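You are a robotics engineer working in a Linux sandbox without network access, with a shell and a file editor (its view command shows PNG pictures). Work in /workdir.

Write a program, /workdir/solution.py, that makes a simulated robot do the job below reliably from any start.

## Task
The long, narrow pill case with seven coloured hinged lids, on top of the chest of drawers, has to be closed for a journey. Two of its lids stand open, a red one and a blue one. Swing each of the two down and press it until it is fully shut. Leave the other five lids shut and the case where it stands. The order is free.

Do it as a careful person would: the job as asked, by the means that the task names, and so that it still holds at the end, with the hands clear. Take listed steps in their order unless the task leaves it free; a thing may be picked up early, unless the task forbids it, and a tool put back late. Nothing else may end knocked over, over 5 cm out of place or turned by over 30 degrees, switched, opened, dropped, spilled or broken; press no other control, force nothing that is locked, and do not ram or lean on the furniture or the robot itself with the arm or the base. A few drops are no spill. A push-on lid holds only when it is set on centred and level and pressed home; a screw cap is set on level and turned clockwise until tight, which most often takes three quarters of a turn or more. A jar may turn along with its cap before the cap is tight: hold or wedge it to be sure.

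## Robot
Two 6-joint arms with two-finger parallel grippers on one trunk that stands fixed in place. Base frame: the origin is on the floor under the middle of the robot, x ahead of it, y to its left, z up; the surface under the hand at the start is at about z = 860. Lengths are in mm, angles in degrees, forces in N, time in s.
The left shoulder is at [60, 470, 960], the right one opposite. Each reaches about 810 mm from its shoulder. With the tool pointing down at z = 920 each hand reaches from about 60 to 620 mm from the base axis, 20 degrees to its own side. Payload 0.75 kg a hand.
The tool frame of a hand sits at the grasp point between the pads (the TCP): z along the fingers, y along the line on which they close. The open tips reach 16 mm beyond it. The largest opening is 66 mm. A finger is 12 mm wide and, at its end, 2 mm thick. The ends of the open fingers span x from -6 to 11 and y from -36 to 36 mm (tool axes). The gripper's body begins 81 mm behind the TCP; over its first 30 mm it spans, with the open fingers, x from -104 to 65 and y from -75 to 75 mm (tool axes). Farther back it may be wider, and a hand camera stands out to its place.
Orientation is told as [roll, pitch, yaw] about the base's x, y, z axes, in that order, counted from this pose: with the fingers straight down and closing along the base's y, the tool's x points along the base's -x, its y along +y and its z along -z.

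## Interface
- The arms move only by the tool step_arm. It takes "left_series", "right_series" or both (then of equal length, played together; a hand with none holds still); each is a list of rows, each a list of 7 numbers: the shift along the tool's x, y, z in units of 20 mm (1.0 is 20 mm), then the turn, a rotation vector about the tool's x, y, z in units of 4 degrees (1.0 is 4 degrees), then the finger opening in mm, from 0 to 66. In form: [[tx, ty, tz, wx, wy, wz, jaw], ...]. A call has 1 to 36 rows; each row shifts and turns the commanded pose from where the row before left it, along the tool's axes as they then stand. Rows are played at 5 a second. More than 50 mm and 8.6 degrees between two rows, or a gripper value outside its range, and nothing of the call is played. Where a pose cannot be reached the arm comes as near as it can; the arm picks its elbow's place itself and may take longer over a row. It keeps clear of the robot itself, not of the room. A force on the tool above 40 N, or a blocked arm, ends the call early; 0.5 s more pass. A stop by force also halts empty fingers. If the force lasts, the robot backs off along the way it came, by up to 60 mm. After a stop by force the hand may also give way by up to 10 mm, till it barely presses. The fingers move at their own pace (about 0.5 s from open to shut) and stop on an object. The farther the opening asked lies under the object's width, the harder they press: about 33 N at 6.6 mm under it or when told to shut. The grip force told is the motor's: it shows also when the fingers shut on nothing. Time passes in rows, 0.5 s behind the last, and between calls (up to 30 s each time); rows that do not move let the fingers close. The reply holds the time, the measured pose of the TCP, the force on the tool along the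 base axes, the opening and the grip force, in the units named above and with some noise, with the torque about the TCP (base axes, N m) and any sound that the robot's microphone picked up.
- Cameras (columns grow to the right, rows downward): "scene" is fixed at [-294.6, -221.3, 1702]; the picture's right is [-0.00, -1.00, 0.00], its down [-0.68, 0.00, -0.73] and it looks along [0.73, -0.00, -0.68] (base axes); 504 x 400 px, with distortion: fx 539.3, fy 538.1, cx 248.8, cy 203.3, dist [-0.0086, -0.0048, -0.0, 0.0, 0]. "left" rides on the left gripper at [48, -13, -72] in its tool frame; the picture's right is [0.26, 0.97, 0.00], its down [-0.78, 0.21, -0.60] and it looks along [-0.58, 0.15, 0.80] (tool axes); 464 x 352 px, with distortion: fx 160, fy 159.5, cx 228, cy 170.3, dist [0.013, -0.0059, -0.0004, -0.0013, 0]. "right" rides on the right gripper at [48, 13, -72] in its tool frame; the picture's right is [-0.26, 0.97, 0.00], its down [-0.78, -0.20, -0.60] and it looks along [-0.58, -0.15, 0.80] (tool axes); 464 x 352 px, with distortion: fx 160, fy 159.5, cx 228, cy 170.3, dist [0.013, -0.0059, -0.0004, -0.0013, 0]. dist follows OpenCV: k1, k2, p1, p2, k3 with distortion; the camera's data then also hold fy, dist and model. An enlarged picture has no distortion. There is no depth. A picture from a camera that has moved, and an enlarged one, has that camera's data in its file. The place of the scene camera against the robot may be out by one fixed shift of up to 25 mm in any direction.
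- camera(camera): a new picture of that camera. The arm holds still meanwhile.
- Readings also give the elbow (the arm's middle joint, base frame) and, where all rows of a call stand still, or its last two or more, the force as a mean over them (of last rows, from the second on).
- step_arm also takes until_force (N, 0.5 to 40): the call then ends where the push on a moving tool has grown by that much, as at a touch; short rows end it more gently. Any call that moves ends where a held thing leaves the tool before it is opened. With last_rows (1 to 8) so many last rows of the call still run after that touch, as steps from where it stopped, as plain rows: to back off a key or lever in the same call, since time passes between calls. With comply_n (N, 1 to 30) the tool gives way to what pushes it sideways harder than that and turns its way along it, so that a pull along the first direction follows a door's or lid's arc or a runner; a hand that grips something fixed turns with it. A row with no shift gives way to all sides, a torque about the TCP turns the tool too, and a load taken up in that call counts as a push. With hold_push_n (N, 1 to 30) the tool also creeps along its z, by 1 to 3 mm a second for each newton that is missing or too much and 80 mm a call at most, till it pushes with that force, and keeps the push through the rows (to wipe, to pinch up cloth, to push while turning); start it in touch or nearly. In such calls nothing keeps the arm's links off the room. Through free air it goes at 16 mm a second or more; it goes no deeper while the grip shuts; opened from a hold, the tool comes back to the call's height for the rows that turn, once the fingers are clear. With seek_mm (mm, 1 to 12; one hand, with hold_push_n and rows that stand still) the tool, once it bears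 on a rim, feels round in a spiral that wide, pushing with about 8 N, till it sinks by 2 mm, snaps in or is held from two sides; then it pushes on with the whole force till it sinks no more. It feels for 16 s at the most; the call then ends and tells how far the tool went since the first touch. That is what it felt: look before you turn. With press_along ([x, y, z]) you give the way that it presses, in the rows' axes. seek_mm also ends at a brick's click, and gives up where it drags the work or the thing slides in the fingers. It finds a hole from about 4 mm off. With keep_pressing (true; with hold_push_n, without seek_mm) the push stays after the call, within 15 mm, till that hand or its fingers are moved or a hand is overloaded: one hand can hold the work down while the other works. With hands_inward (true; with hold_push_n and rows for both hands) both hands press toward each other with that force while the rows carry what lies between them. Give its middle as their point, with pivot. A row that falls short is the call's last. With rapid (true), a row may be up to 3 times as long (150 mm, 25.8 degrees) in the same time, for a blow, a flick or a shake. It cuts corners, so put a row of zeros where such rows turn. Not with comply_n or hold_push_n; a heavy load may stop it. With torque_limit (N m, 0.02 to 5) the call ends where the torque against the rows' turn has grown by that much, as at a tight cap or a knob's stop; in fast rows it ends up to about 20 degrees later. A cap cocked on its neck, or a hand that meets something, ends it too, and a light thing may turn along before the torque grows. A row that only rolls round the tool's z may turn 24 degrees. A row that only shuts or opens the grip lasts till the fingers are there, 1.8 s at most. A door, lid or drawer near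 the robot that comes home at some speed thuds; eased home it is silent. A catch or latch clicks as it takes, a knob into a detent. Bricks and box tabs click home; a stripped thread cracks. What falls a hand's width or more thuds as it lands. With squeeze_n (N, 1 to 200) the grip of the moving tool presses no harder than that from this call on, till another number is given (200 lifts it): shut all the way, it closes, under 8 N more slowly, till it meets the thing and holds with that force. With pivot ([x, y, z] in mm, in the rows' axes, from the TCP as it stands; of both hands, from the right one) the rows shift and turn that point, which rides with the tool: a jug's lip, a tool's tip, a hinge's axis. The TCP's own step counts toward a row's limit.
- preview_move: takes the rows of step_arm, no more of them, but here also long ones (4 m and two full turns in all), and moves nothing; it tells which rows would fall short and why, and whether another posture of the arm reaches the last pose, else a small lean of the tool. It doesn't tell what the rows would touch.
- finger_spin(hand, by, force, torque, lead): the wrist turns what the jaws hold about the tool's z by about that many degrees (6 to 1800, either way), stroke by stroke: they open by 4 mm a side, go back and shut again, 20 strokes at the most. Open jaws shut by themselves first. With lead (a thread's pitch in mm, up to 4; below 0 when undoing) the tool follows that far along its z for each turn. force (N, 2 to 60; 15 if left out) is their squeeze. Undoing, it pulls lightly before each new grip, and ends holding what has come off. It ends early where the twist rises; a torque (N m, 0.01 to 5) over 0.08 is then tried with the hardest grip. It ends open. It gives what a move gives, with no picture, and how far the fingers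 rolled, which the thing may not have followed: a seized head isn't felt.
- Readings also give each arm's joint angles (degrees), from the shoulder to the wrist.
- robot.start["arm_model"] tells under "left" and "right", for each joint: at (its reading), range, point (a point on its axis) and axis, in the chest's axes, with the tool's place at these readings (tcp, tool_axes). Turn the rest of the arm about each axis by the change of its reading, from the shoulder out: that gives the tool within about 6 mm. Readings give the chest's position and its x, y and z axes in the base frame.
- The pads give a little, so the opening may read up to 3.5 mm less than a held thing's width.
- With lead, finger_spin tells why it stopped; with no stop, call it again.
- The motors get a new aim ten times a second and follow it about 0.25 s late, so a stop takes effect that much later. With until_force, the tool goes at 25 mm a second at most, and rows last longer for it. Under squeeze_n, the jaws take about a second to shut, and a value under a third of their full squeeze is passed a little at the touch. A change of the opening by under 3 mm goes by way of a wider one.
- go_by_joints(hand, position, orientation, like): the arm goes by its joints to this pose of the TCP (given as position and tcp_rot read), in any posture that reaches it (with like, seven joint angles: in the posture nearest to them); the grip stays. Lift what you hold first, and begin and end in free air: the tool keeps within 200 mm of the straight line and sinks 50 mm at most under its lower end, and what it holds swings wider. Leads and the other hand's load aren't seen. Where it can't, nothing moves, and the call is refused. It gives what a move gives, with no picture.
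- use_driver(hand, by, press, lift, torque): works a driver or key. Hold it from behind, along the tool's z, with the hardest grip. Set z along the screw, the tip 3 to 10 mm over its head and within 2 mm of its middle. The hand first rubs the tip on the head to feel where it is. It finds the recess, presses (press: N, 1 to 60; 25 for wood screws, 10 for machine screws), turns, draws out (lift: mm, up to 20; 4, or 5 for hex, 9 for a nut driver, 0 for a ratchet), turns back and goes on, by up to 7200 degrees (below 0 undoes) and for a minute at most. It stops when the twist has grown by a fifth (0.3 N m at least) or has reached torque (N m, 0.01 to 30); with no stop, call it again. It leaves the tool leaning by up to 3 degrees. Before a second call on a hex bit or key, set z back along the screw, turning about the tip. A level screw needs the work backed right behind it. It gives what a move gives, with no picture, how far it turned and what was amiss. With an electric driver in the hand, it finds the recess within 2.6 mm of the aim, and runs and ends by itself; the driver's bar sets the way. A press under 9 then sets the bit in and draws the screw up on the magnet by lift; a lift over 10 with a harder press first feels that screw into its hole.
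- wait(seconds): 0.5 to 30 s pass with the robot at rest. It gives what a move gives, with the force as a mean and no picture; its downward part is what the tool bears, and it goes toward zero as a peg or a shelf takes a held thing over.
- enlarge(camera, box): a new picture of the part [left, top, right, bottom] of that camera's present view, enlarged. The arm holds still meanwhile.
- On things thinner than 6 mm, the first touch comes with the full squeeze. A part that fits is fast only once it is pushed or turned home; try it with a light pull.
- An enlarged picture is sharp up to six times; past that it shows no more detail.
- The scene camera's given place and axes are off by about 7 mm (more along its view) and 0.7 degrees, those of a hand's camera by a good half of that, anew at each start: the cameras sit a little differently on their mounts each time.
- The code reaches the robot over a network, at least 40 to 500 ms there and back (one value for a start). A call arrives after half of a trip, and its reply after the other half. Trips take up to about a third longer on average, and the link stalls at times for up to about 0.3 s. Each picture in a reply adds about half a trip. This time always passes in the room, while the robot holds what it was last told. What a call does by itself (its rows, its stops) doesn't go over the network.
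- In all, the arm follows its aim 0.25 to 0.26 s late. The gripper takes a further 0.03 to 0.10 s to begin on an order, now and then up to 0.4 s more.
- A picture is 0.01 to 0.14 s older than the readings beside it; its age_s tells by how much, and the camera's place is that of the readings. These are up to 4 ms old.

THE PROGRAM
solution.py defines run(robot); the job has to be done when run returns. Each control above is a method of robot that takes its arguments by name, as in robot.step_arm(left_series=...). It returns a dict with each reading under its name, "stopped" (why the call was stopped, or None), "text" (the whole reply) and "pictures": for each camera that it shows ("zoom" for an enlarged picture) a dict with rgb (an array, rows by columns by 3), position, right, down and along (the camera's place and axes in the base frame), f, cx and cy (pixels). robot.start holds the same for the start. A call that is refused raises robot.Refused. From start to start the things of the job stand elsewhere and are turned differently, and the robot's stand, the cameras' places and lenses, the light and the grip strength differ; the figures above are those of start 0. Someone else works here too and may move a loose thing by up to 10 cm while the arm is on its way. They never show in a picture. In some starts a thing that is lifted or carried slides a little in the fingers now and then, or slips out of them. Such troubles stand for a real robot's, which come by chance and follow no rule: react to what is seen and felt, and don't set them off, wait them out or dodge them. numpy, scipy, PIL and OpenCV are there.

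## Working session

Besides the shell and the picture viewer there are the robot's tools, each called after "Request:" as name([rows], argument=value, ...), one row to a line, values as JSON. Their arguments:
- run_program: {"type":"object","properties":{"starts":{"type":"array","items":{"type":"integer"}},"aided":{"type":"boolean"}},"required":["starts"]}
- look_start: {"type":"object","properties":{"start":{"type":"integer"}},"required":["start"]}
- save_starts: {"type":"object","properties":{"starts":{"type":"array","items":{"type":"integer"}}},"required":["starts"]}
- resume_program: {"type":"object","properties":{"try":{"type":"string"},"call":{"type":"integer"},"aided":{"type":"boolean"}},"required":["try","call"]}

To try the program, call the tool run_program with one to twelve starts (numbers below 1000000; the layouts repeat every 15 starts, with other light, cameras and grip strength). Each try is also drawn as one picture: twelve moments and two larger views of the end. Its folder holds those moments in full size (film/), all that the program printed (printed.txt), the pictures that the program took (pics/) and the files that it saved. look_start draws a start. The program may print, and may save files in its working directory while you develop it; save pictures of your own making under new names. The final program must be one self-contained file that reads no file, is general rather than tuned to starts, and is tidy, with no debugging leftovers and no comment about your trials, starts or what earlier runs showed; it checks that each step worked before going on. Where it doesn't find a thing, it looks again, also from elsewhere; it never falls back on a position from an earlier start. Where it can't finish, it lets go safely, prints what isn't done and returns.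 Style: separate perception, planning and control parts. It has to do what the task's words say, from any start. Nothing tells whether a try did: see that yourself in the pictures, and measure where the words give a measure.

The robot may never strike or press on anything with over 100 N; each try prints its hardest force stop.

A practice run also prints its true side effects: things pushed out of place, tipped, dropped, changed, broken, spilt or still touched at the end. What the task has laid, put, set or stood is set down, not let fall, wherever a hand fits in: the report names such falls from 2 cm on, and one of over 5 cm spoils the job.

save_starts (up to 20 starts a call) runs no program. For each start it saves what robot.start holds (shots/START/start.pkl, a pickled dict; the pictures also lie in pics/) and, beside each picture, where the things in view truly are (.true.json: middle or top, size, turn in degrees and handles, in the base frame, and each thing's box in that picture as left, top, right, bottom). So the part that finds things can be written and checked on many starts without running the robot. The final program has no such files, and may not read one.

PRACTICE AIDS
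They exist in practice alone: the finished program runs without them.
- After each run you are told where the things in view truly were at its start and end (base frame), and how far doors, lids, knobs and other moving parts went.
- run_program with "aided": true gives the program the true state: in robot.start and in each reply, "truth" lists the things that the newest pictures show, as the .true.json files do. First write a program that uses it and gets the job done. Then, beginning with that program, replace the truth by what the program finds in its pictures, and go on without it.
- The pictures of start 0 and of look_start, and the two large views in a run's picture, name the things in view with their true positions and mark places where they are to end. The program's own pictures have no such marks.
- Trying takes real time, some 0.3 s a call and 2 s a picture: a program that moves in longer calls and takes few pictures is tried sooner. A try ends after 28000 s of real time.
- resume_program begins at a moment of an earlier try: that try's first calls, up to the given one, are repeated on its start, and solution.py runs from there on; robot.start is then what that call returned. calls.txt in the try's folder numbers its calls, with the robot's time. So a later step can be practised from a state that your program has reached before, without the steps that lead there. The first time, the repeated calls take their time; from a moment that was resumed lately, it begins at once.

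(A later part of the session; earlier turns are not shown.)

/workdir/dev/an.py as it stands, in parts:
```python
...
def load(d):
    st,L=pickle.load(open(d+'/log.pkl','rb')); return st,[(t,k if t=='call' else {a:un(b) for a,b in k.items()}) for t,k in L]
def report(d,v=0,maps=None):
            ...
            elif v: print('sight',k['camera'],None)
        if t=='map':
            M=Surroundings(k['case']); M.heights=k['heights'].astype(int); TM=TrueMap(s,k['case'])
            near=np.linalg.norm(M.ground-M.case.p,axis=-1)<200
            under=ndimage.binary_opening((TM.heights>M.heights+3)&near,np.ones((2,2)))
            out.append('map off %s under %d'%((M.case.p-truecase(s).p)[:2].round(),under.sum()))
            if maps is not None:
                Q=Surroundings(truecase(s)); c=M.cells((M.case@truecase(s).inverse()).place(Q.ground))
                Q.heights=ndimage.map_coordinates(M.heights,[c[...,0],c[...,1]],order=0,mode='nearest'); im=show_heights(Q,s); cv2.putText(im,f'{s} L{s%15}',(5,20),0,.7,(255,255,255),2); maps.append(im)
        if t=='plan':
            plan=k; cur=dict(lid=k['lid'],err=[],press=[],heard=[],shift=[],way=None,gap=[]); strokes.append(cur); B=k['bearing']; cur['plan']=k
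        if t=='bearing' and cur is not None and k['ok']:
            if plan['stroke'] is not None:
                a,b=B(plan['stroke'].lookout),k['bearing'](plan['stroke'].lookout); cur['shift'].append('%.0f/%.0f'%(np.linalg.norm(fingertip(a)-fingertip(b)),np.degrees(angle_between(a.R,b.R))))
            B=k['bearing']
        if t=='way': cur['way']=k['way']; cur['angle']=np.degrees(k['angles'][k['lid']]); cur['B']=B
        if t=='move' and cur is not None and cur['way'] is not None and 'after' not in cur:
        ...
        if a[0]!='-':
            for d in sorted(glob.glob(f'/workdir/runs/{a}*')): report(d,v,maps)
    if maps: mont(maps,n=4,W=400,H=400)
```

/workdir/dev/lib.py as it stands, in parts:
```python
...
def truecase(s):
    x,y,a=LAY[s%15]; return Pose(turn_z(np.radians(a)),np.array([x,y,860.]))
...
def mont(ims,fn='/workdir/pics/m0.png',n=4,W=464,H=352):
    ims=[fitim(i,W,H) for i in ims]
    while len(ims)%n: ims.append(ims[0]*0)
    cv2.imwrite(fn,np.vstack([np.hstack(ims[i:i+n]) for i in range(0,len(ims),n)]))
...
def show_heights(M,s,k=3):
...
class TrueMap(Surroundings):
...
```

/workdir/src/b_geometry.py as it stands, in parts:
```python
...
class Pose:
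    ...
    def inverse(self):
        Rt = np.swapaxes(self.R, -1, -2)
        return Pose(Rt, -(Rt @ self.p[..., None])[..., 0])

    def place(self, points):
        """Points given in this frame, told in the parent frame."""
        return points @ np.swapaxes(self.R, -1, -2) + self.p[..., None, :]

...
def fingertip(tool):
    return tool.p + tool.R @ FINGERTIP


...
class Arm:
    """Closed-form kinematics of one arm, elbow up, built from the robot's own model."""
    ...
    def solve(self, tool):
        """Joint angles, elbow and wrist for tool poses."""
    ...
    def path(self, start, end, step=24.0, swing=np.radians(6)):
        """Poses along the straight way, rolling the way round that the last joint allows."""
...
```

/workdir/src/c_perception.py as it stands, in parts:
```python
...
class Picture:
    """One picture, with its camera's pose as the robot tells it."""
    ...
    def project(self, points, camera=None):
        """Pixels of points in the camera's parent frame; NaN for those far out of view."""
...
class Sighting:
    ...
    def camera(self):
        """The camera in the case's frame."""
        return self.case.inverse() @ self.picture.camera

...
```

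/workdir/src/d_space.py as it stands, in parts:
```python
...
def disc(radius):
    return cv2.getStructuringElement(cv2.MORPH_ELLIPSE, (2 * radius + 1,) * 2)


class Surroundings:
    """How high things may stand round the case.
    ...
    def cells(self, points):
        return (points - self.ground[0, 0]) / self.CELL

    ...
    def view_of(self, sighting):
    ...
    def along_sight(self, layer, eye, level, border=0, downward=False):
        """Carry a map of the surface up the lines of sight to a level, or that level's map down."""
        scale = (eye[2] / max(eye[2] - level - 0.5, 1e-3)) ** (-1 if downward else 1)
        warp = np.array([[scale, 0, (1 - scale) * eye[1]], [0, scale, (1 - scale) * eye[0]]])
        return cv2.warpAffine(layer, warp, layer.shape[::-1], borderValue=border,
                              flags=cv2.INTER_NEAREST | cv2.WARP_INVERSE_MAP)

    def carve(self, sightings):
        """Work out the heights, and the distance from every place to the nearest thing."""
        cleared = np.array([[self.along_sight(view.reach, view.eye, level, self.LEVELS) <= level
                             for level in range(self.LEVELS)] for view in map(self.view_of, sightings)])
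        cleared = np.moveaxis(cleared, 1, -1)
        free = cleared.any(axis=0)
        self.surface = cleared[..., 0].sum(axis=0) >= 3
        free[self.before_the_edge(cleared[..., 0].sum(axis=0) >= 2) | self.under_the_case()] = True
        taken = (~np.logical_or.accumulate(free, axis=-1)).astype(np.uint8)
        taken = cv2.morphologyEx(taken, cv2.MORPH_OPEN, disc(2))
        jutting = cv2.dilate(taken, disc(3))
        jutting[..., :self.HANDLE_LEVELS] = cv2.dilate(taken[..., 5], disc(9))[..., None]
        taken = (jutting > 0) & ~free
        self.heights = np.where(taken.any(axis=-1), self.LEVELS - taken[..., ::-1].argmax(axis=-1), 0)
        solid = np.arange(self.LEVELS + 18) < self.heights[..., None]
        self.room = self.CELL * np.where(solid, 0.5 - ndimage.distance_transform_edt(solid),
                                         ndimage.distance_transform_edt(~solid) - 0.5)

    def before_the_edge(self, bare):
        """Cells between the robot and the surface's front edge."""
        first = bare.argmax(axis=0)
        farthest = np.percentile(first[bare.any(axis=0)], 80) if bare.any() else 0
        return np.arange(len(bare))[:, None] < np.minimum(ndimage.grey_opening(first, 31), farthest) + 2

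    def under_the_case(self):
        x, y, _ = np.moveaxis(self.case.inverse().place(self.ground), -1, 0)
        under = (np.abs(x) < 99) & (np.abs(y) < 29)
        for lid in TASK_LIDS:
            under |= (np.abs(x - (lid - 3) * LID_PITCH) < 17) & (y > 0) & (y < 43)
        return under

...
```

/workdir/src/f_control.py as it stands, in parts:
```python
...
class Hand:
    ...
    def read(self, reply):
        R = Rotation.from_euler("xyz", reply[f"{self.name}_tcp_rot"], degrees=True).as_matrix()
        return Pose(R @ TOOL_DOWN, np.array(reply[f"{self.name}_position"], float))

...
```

View /workdir/runs/008_start12/film.png

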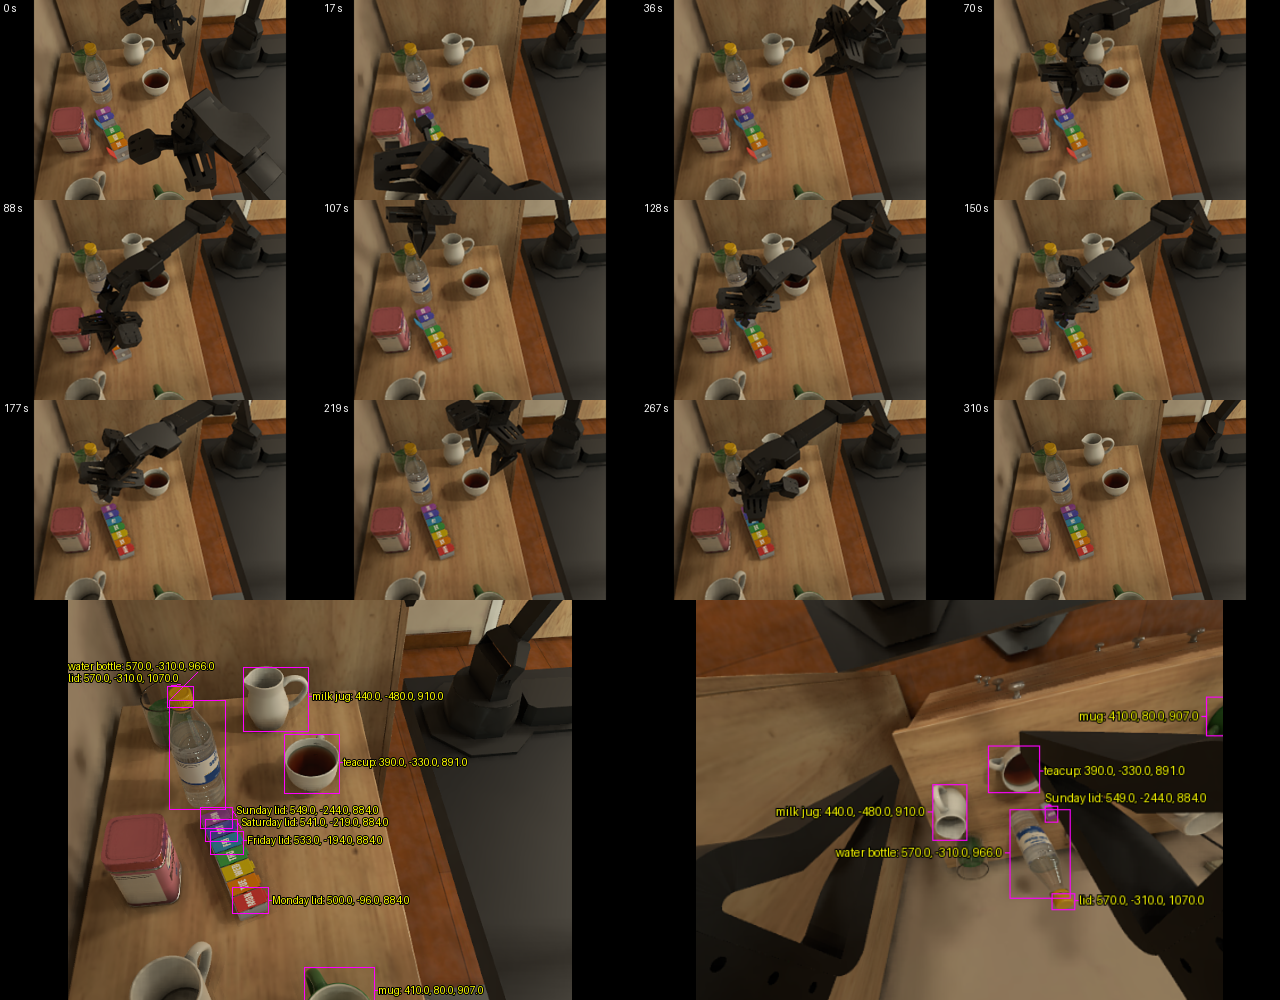

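View /workdir/pics/m0.png

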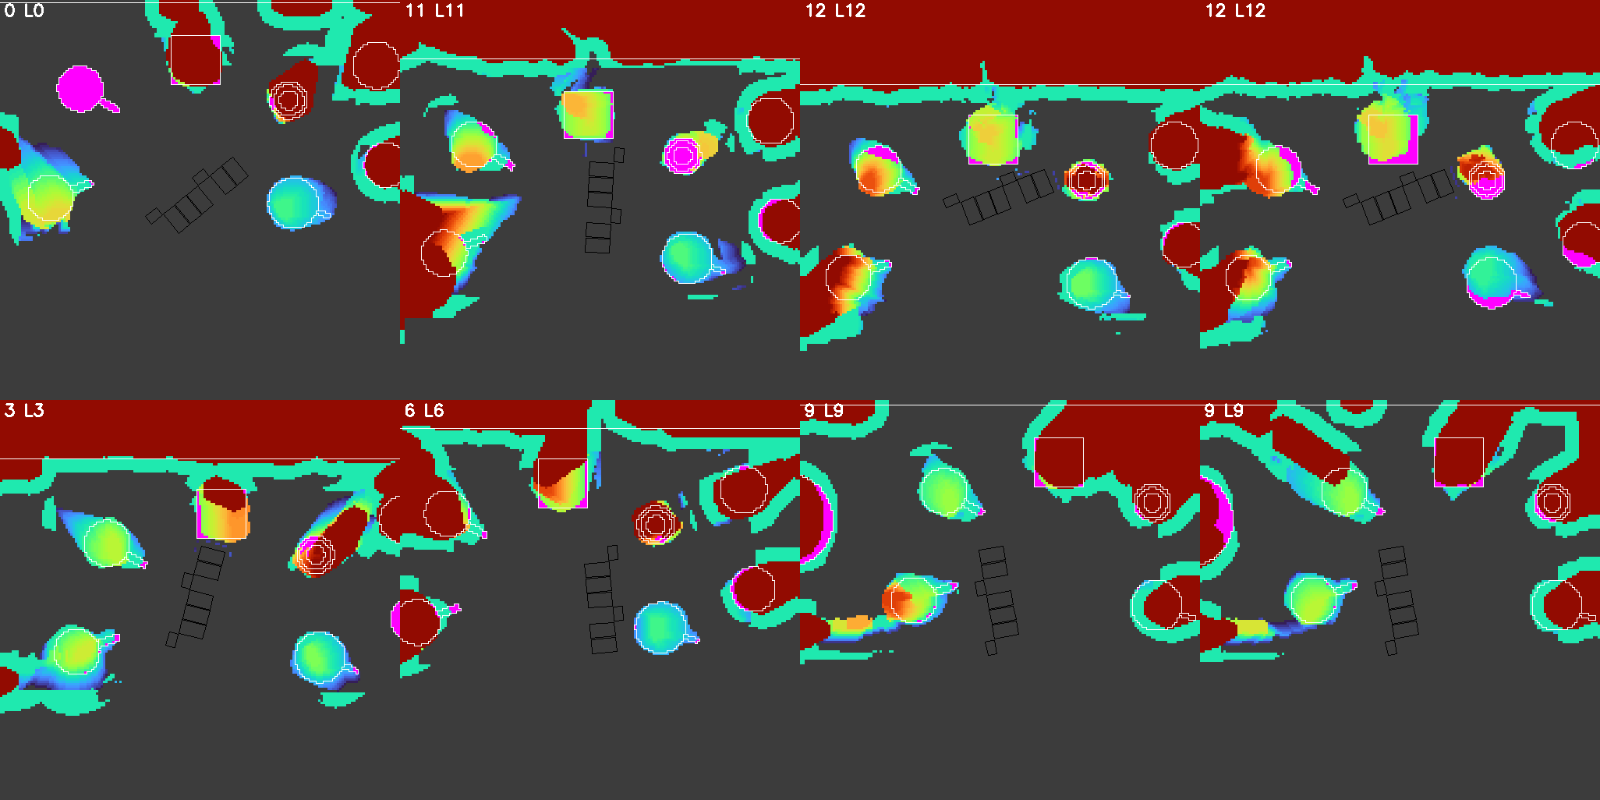

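```bash
cd /workdir; cat > dev/t7.py <<'E'
exec(open('/workdir/dev/an.py').read().split("if __name__")[0])
def survey_sightings(d,which=0):
    st,L=load(glob.glob(f'/workdir/runs/{d}')[0]); out=[]; n=0
    for i,(t,k) in enumerate(L):
        if t=='call' and k['name']=='camera': whole=k['reply']['pictures'][k['args']['camera']]
        if t=='sight' and k['sighting'] is not None: s=k['sighting']; s.picture=Picture(whole); s.name=k['camera']; out.append(s)
        if t=='map':
            if n==which: j=max(j for j,s in enumerate(out) if s.name=='scene') if any(s.name=='scene' for s in out) else 0; return k['case'],out[j:]
            n+=1
if __name__=='__main__':
    ims=[]
    for d in sys.argv[1:]:
        case,S=survey_sightings(d); M=Surroundings(case)
        for s in S:
            v=M.view_of(s); im=cv2.resize(s.picture.rgb[:,:,::-1].astype('u1'),None,fx=2,fy=2)
            u=s.picture.project(M.ground,case@s.camera)*2
            for p in u[(v.reach==0)&np.isfinite(u).all(-1)]: cv2.circle(im,tuple(p.round().astype(int)),0,(0,255,0),-1)
            ims.append(im)
    mont(ims,n=3,W=660,H=500)
E
python dev/t7.py 008_start11; cat start0/pics/000_scene.json | head -30; ls shots/0/pics
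```

```text
{"position": [-294.6, -221.3, 1702.0], "right": [-0.0025, -1.0, 0.0], "down": [-0.681, 0.0017, -0.7323], "along": [0.7323, -0.0018, -0.681], "f": 539.3, "cx": 248.8, "cy": 203.3, "fy": 538.1, "dist": [-0.0086, -0.0048, -0.0, 0.0, 0], "model": "radial", "age_s": 0.108}000_left.json
000_left.png
000_left.true.json
000_right.json
000_right.png
000_right.true.json
000_scene.json
000_scene.png
000_scene.true.json
```

View /workdir/pics/m0.png

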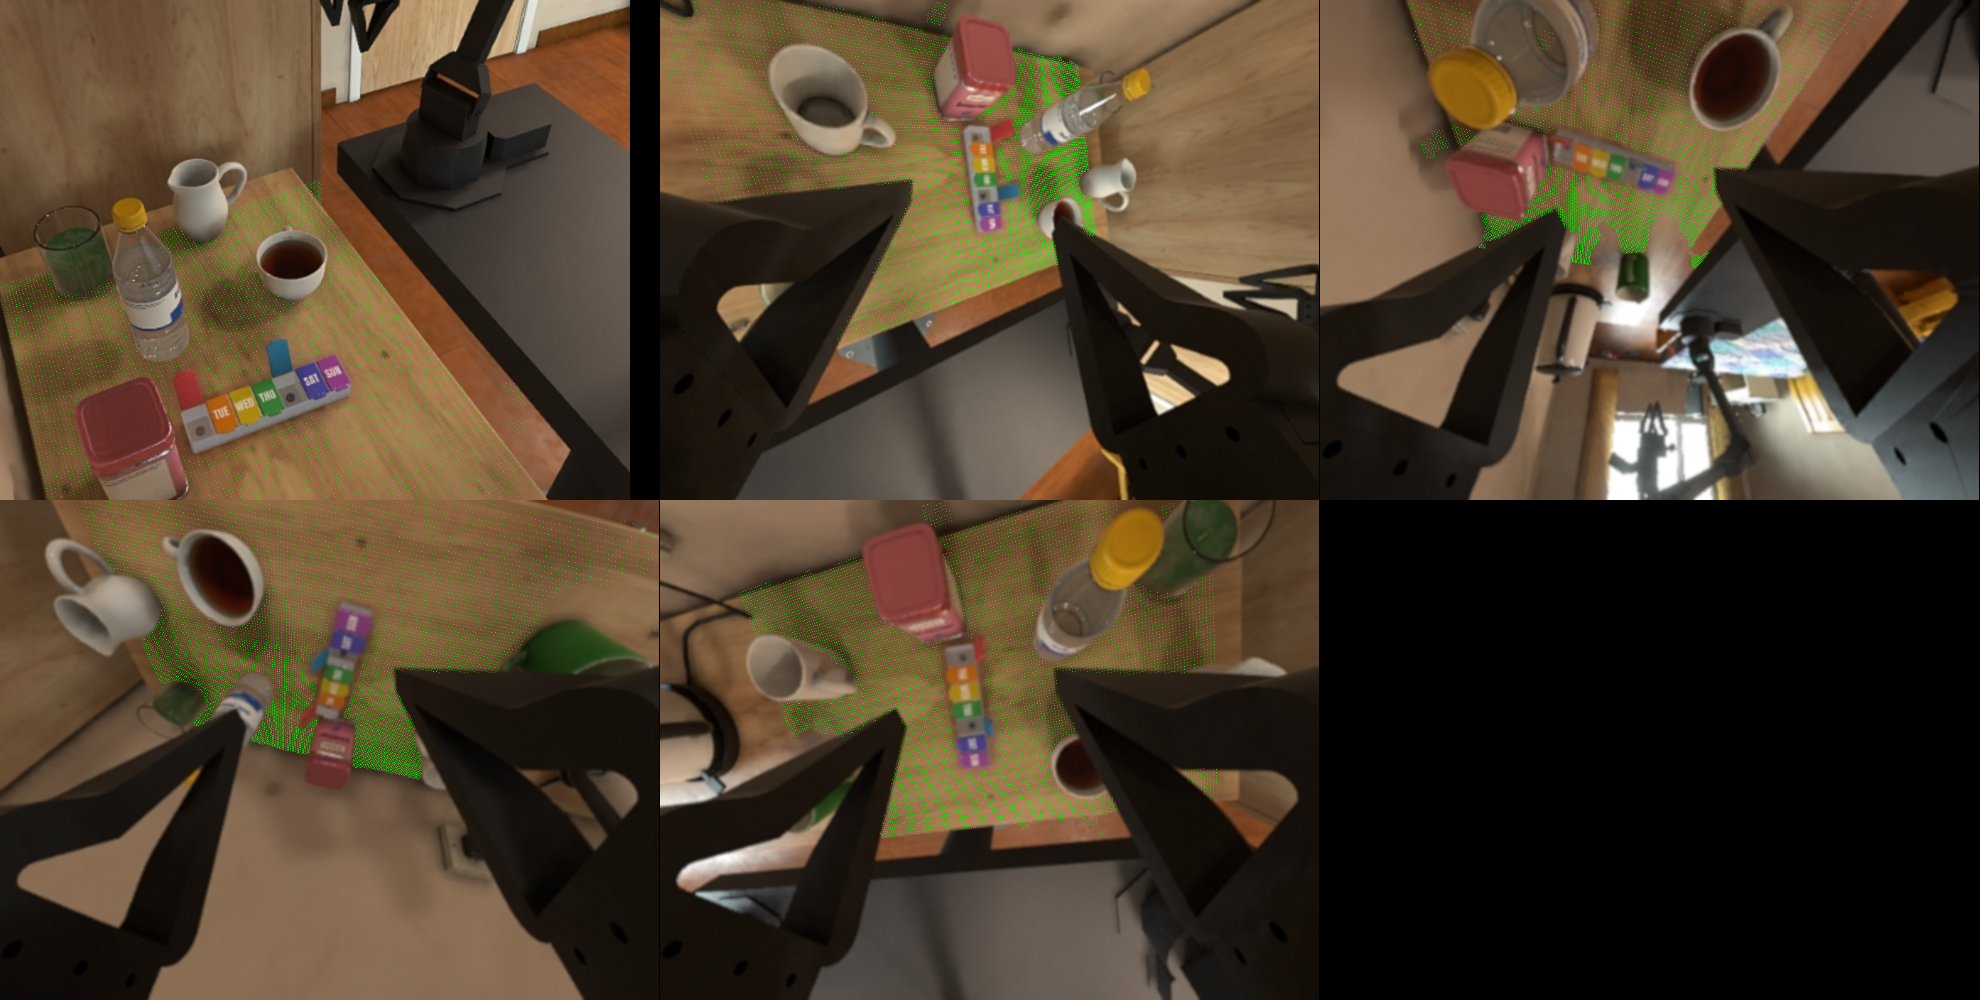

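View /workdir/start0/pics/000_scene.png

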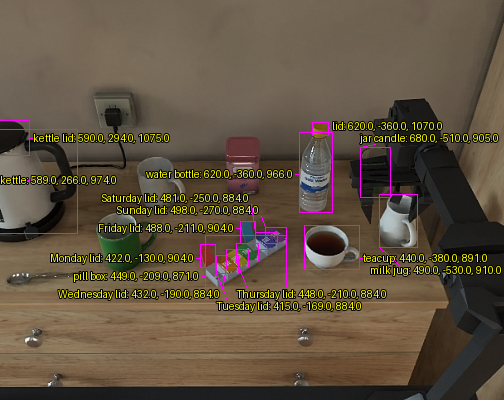

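```bash
cd /workdir; python dev/t7.py 008_start0; cp pics/m0.png pics/m1.png; cat > dev/t8.py <<'E'
exec(open('/workdir/dev/t7.py').read().split("if __name__=='__main__':\n    ims")[0])
ims=[]
for d in sys.argv[1:]:
    s_=int(d.split('start')[1]); case,S=survey_sightings(d); M=Surroundings(case); TM=TrueMap(s_,case)
    for level in (18,38):
        for s in S[:5]:
            v=M.view_of(s); c=M.along_sight(v.reach,v.eye,level,M.LEVELS)<=level
            im=np.repeat((c*200).astype('u1')[...,None],3,-1); im[(TM.heights>level)&c]=(255,0,255); im[(TM.heights>level)&~c]=(0,120,0)
            ims.append(cv2.resize(im[::-1,::-1],None,fx=2,fy=2,interpolation=0))
    for s in S: print(s.name,(case@s.camera).p,s.picture.camera.p,rv((case@s.camera).R@s.picture.camera.R.T),s.support)
mont(ims,n=5,W=342,H=342)
E
python dev/t8.py 008_start11 008_start0
```

```text
scene [ 633.6  236.9 1499.7] [ 610.5  225.1 1519.6] [-1.7 -0.6 -0.3] [1.  0.8 1.  1.  1.  0.9 1. ]
left [ 459.8   71.2 1229.9] [ 447.7   50.3 1235.3] [-3.3  2.   0.7] [1.  0.9 1.  1.  1.  1.  1. ]
right [ 495.8 -378.3 1189.9] [ 501.3 -375.8 1196.9] [ 0.8 -1.5 -0.4] [0.6 1.  1.  1.  0.2 0.9 1. ]
right [ 306.6 -163.1 1200.3] [ 299.7 -169.8 1198.3] [ 0.  -1.4  0.3] [1.  0.7 1.  1.  1.  0.9 1. ]
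right [ 506.6 -239.8 1221.5] [ 509.3 -234.6 1222.9] [ 0.4 -1.5  0.1] [1.  1.  1.  1.  0.9 1.  1. ]
scene [-307.3 -237.4 1706.3] [-294.6 -221.3 1702. ] [ 1.1 -0.8  0.5] [1.  0.9 1.  0.9 1.  1.  1. ]
left [ 438.6   -1.6 1214.1] [ 439.1   15.3 1212.8] [ 3.4 -3.5 -1.8] [0.9 1.  1.  1.  0.8 1.  1. ]
right [ 484.5 -401.  1197. ] [ 487.9 -402.1 1192.6] [-0.9 -1.6 -0.4] [0.9 0.9 0.9 1.  1.  1.  1. ]
right [ 272.1 -207.8 1220.1] [ 278.  -201.8 1220. ] [ 1.1 -2.   0.7] [1. 1. 1. 1. 1. 1. 1.]
right [ 530.1 -228.6 1234. ] [ 522.3 -230.6 1237.7] [-2.1  0.9 -0.3] [1. 1. 1. 1. 1. 1. 1.]
```

View /workdir/pics/m0.png

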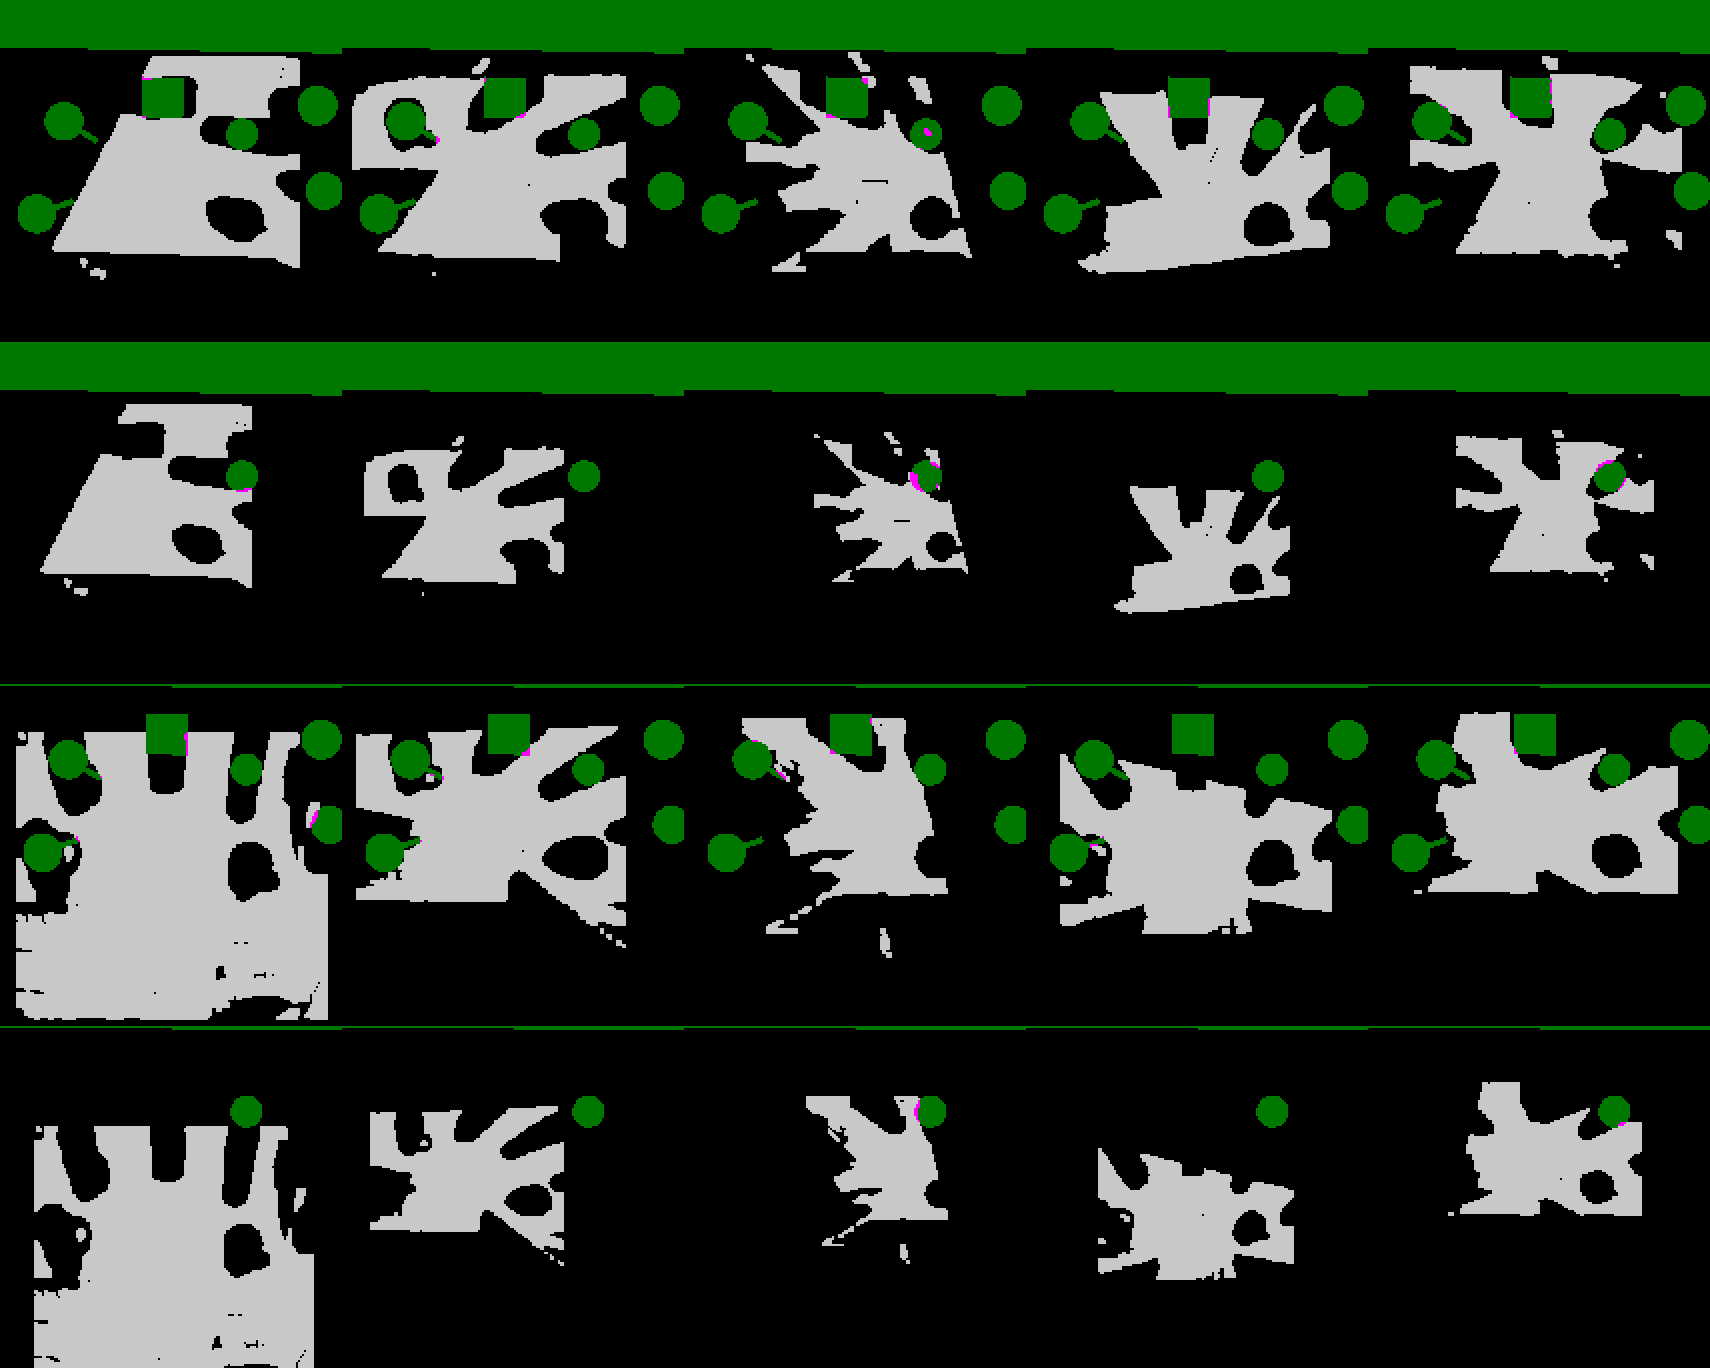

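View /workdir/pics/m1.png

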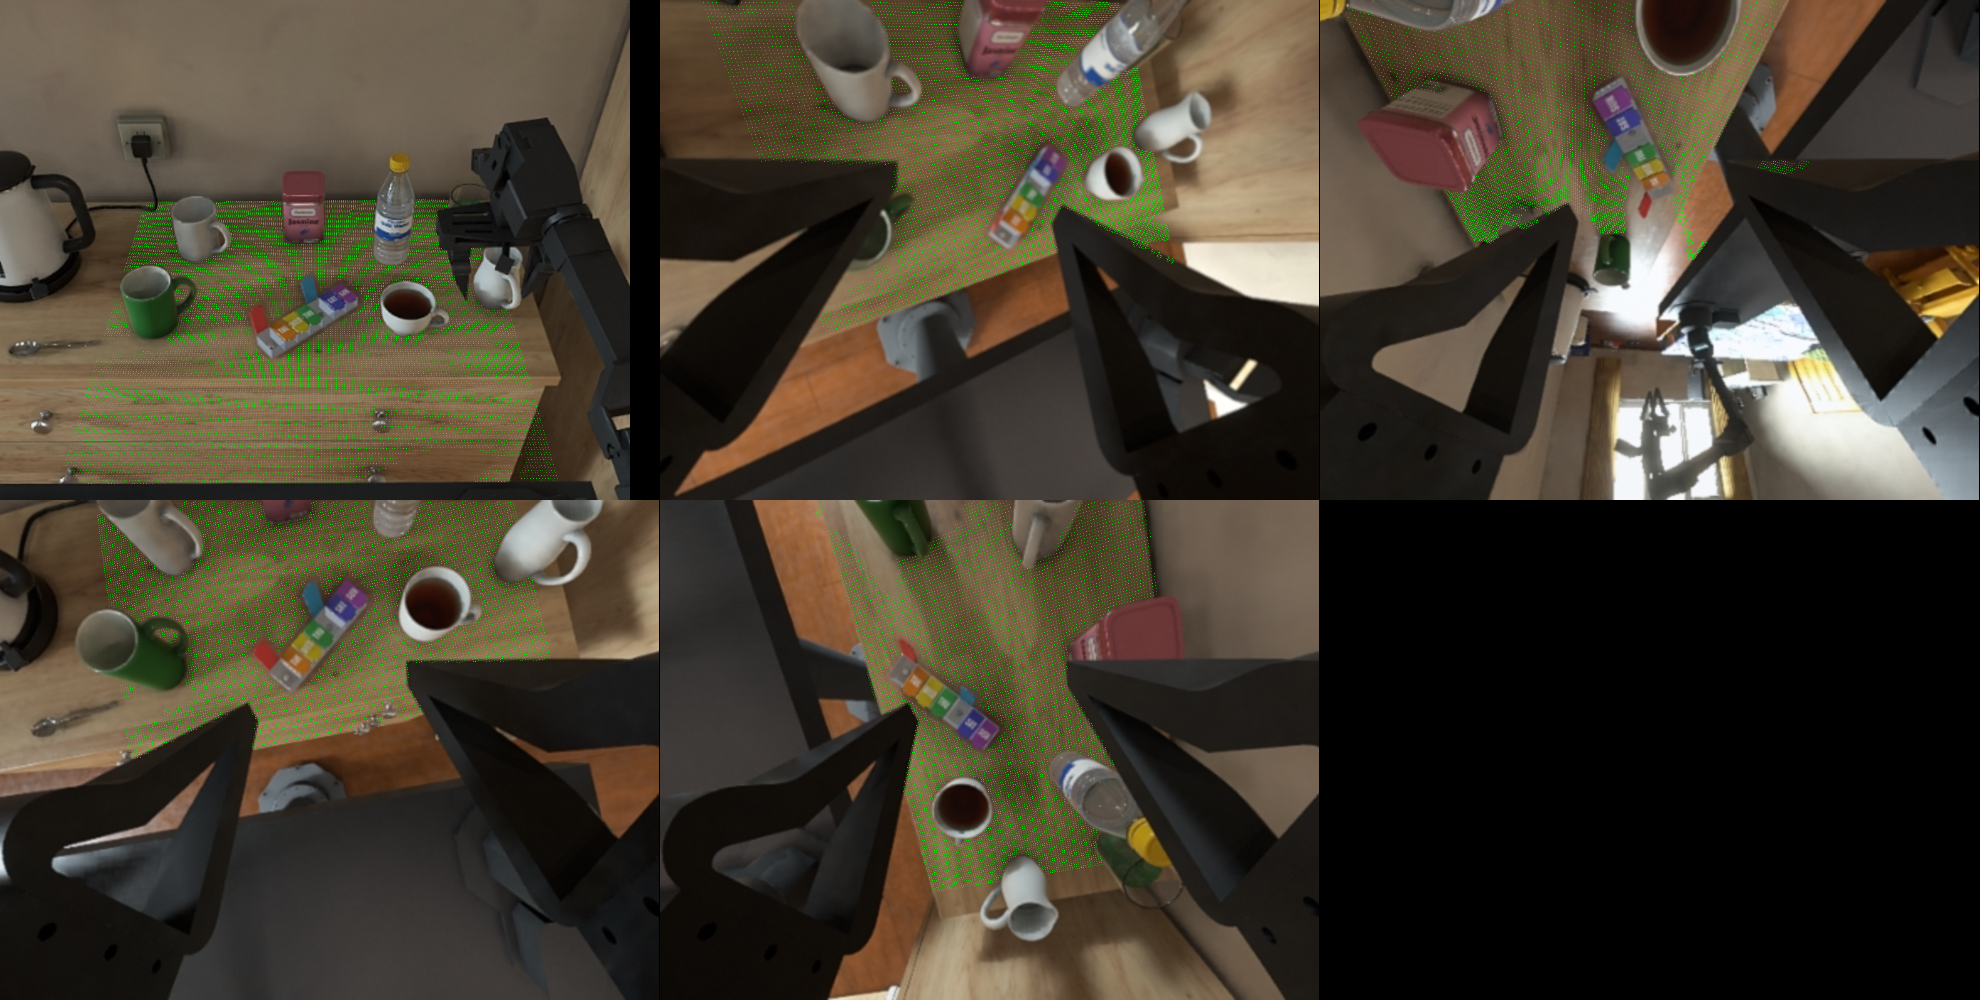

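```bash
cd /workdir; python - <<'E'
import re
s=open('src/d_space.py').read()
a=s.index('    def carve(self, sightings):'); b=s.index('    def before_the_edge')
s=s[:a]+'''    def column_of(self, view):
        """Which places a view shows to be free, and which lie in line with some thing."""
        levels = range(self.LEVELS)
        cleared = [(self.along_sight(view.reach, view.eye, level, self.LEVELS) <= level) for level in levels]
        cleared = [cv2.erode(layer.astype(np.uint8), disc(level // 21 if level > 30 else 0))
                   for level, layer in enumerate(cleared)]     # high up, lines of sight are less sure
        covered = [self.along_sight(view.covered.astype(np.uint8), view.eye, level) for level in levels]
        return np.stack(cleared, axis=-1), np.stack(covered, axis=-1)

    def carve(self, sightings):
        """Work out the heights, and the distance from every place to the nearest thing."""
        cleared, covered = np.sum([self.column_of(self.view_of(sighting)) for sighting in sightings], axis=0)
        self.surface = cleared[..., 0] >= 3
        free = cleared > 0
        free[self.before_the_edge(cleared[..., 0] >= 2) | self.under_the_case()] = True
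        taken = ~free
        for level in range(1, self.LEVELS):
            taken[..., level] &= taken[..., level - 1] | (covered[..., level] >= 3)
        taken = cv2.morphologyEx(taken.astype(np.uint8), cv2.MORPH_OPEN, disc(2))
        jutting = cv2.dilate(taken, disc(3))
        jutting[..., :self.HANDLE_LEVELS] |= cv2.dilate(taken[..., 5], disc(9))[..., None]
        taken = (jutting > 0) & ~free
        self.heights = np.where(taken.any(axis=-1), self.LEVELS - taken[..., ::-1].argmax(axis=-1), 0)
        solid = np.arange(self.LEVELS + 18) < self.heights[..., None]
        self.room = self.CELL * np.where(solid, 0.5 - ndimage.distance_transform_edt(solid),
                                         ndimage.distance_transform_edt(~solid) - 0.5)

'''+s[b:]
open('src/d_space.py','w').write(s)
E
cat > dev/t9.py <<'E'
exec(open('/workdir/dev/t7.py').read().split("if __name__=='__main__':\n    ims")[0])
ims=[]
for a in sys.argv[1:]:
  for d in sorted(glob.glob(f'/workdir/runs/{a}*')):
    d=os.path.basename(d); s=int(d.split('start')[1]); case,S=survey_sightings(d); M=Surroundings(case); t0=time.time(); M.carve(S); TM=TrueMap(s,case)
    near=np.linalg.norm(M.ground-M.case.p,axis=-1)<200
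    print(d,ndimage.binary_opening((TM.heights>M.heights+3)&near,np.ones((2,2))).sum(),'%.1fs'%(time.time()-t0))
    Q=Surroundings(truecase(s)); c=M.cells((M.case@truecase(s).inverse()).place(Q.ground))
    Q.heights=ndimage.map_coordinates(M.heights,[c[...,0],c[...,1]],order=0,mode='nearest'); im=show_heights(Q,s); cv2.putText(im,f'{s} L{s%15}',(5,20),0,.7,(255,255,255),2); ims.append(im)
mont(ims,n=4,W=400,H=400)
E
python dev/t9.py 007 008
cat > dev/t10.py <<'E'
exec(open('/workdir/dev/an.py').read().split("if __name__")[0])
import matplotlib; matplotlib.use('Agg'); import matplotlib.pyplot as plt
D=sorted(sum([glob.glob(f'/workdir/runs/{a}*') for a in sys.argv[1:]],[]))
f,ax=plt.subplots(4,len(D),figsize=(3*len(D),10))
for c,d in enumerate(D):
    st,L=load(d); A=Arm('right',st); Q=[];LD=[];FR=[]; low=[]
    for t,k in L:
        if t=='move' and k['hand']=='right':
            q=np.degrees(A.solve(k['pose'])[0]); a=np.degrees(A.solve(k['aim'])[0]); Q.append(q); LD.append(a-q); FR.append(k['free'] and fingertip(k['pose'])[2]<980)
    Q=np.array(Q);LD=np.array(LD);FR=np.array(FR)
    for r,j in enumerate((0,1,2,4)):
        run=0; X=[0]
        for dq in np.diff(Q[:,j]):
            run=run+dq if (dq*run>0 or abs(dq)<.04) else dq; X.append(run)
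        X=np.array(X); dq=np.abs(np.diff(Q[:,j],prepend=0)); ax[r,c].scatter(np.arcsinh(X[FR]/.5),LD[FR,j],c=np.arange(len(X))[FR],s=np.where(dq[FR]<.04,3,14)); ax[r,c].set_title(f'{os.path.basename(d)} j{j}',fontsize=8); ax[r,c].grid(); ax[r,c].set_xlim(-4,4)
plt.tight_layout(); plt.savefig('/workdir/pics/m1.png',dpi=85)
E
python dev/t10.py 007 008
```

```text
007_start1 4 1.2s
008_start0 0 1.1s
008_start11 8 1.1s
008_start12 0 1.1s
008_start3 0 1.0s
008_start6 10 0.9s
008_start9 0 1.0sTraceback (most recent call last):
  File "/workdir/dev/t10.py", line 2, in <module>
    import matplotlib; matplotlib.use('Agg'); import matplotlib.pyplot as plt
    ^^^^^^^^^^^^^^^^^
ModuleNotFoundError: No module named 'matplotlib'
```

```bash
cd /workdir; cat > dev/t10.py <<'E'
exec(open('/workdir/dev/an.py').read().split("if __name__")[0])
D=sorted(sum([glob.glob(f'/workdir/runs/{a}*') for a in sys.argv[1:]],[])); P={}
for c,d in enumerate(D):
    st,L=load(d); A=Arm('right',st); Q=[];LD=[];FR=[]; low=[]
    for t,k in L:
        if t=='move' and k['hand']=='right':
            q=np.degrees(A.solve(k['pose'])[0]); a=np.degrees(A.solve(k['aim'])[0]); Q.append(q); LD.append(a-q); FR.append(k['free'] and fingertip(k['pose'])[2]<980)
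    Q=np.array(Q);LD=np.array(LD);FR=np.array(FR)
    for r,j in enumerate((0,1,2,4)):
        run=0; X=[0]
        for dq in np.diff(Q[:,j]):
            run=run+dq if (dq*run>0 or abs(dq)<.04) else dq; X.append(run)
        X=np.array(X); dq=np.abs(np.diff(Q[:,j],prepend=0)); im=np.full((240,260,3),255,'u1')
        for y in range(-4,4): cv2.line(im,(0,90-y*30),(260,90-y*30),(200,200,200) if y else (0,0,0))
        cv2.line(im,(130,0),(130,240),(0,0,0)); cv2.line(im,(0,0),(0,240),(0,0,255),3)
        for i in np.flatnonzero(FR): cv2.circle(im,(int(130+30*np.arcsinh(X[i]/.5)),int(90-30*LD[i,j])),1 if dq[i]<.04 else 3,tuple(int(x) for x in cv2.applyColorMap(np.uint8([[255*i/len(X)]]),cv2.COLORMAP_JET)[0,0]),-1)
        cv2.putText(im,f'{os.path.basename(d)} j{j}',(4,232),0,.5,(0,0,0)); P[r,c]=im
mont([P[k] for k in sorted(P)],'/workdir/pics/m1.png',n=len(D),W=260,H=240)
E
python dev/t10.py 007 008
```

```text
(no output)
```

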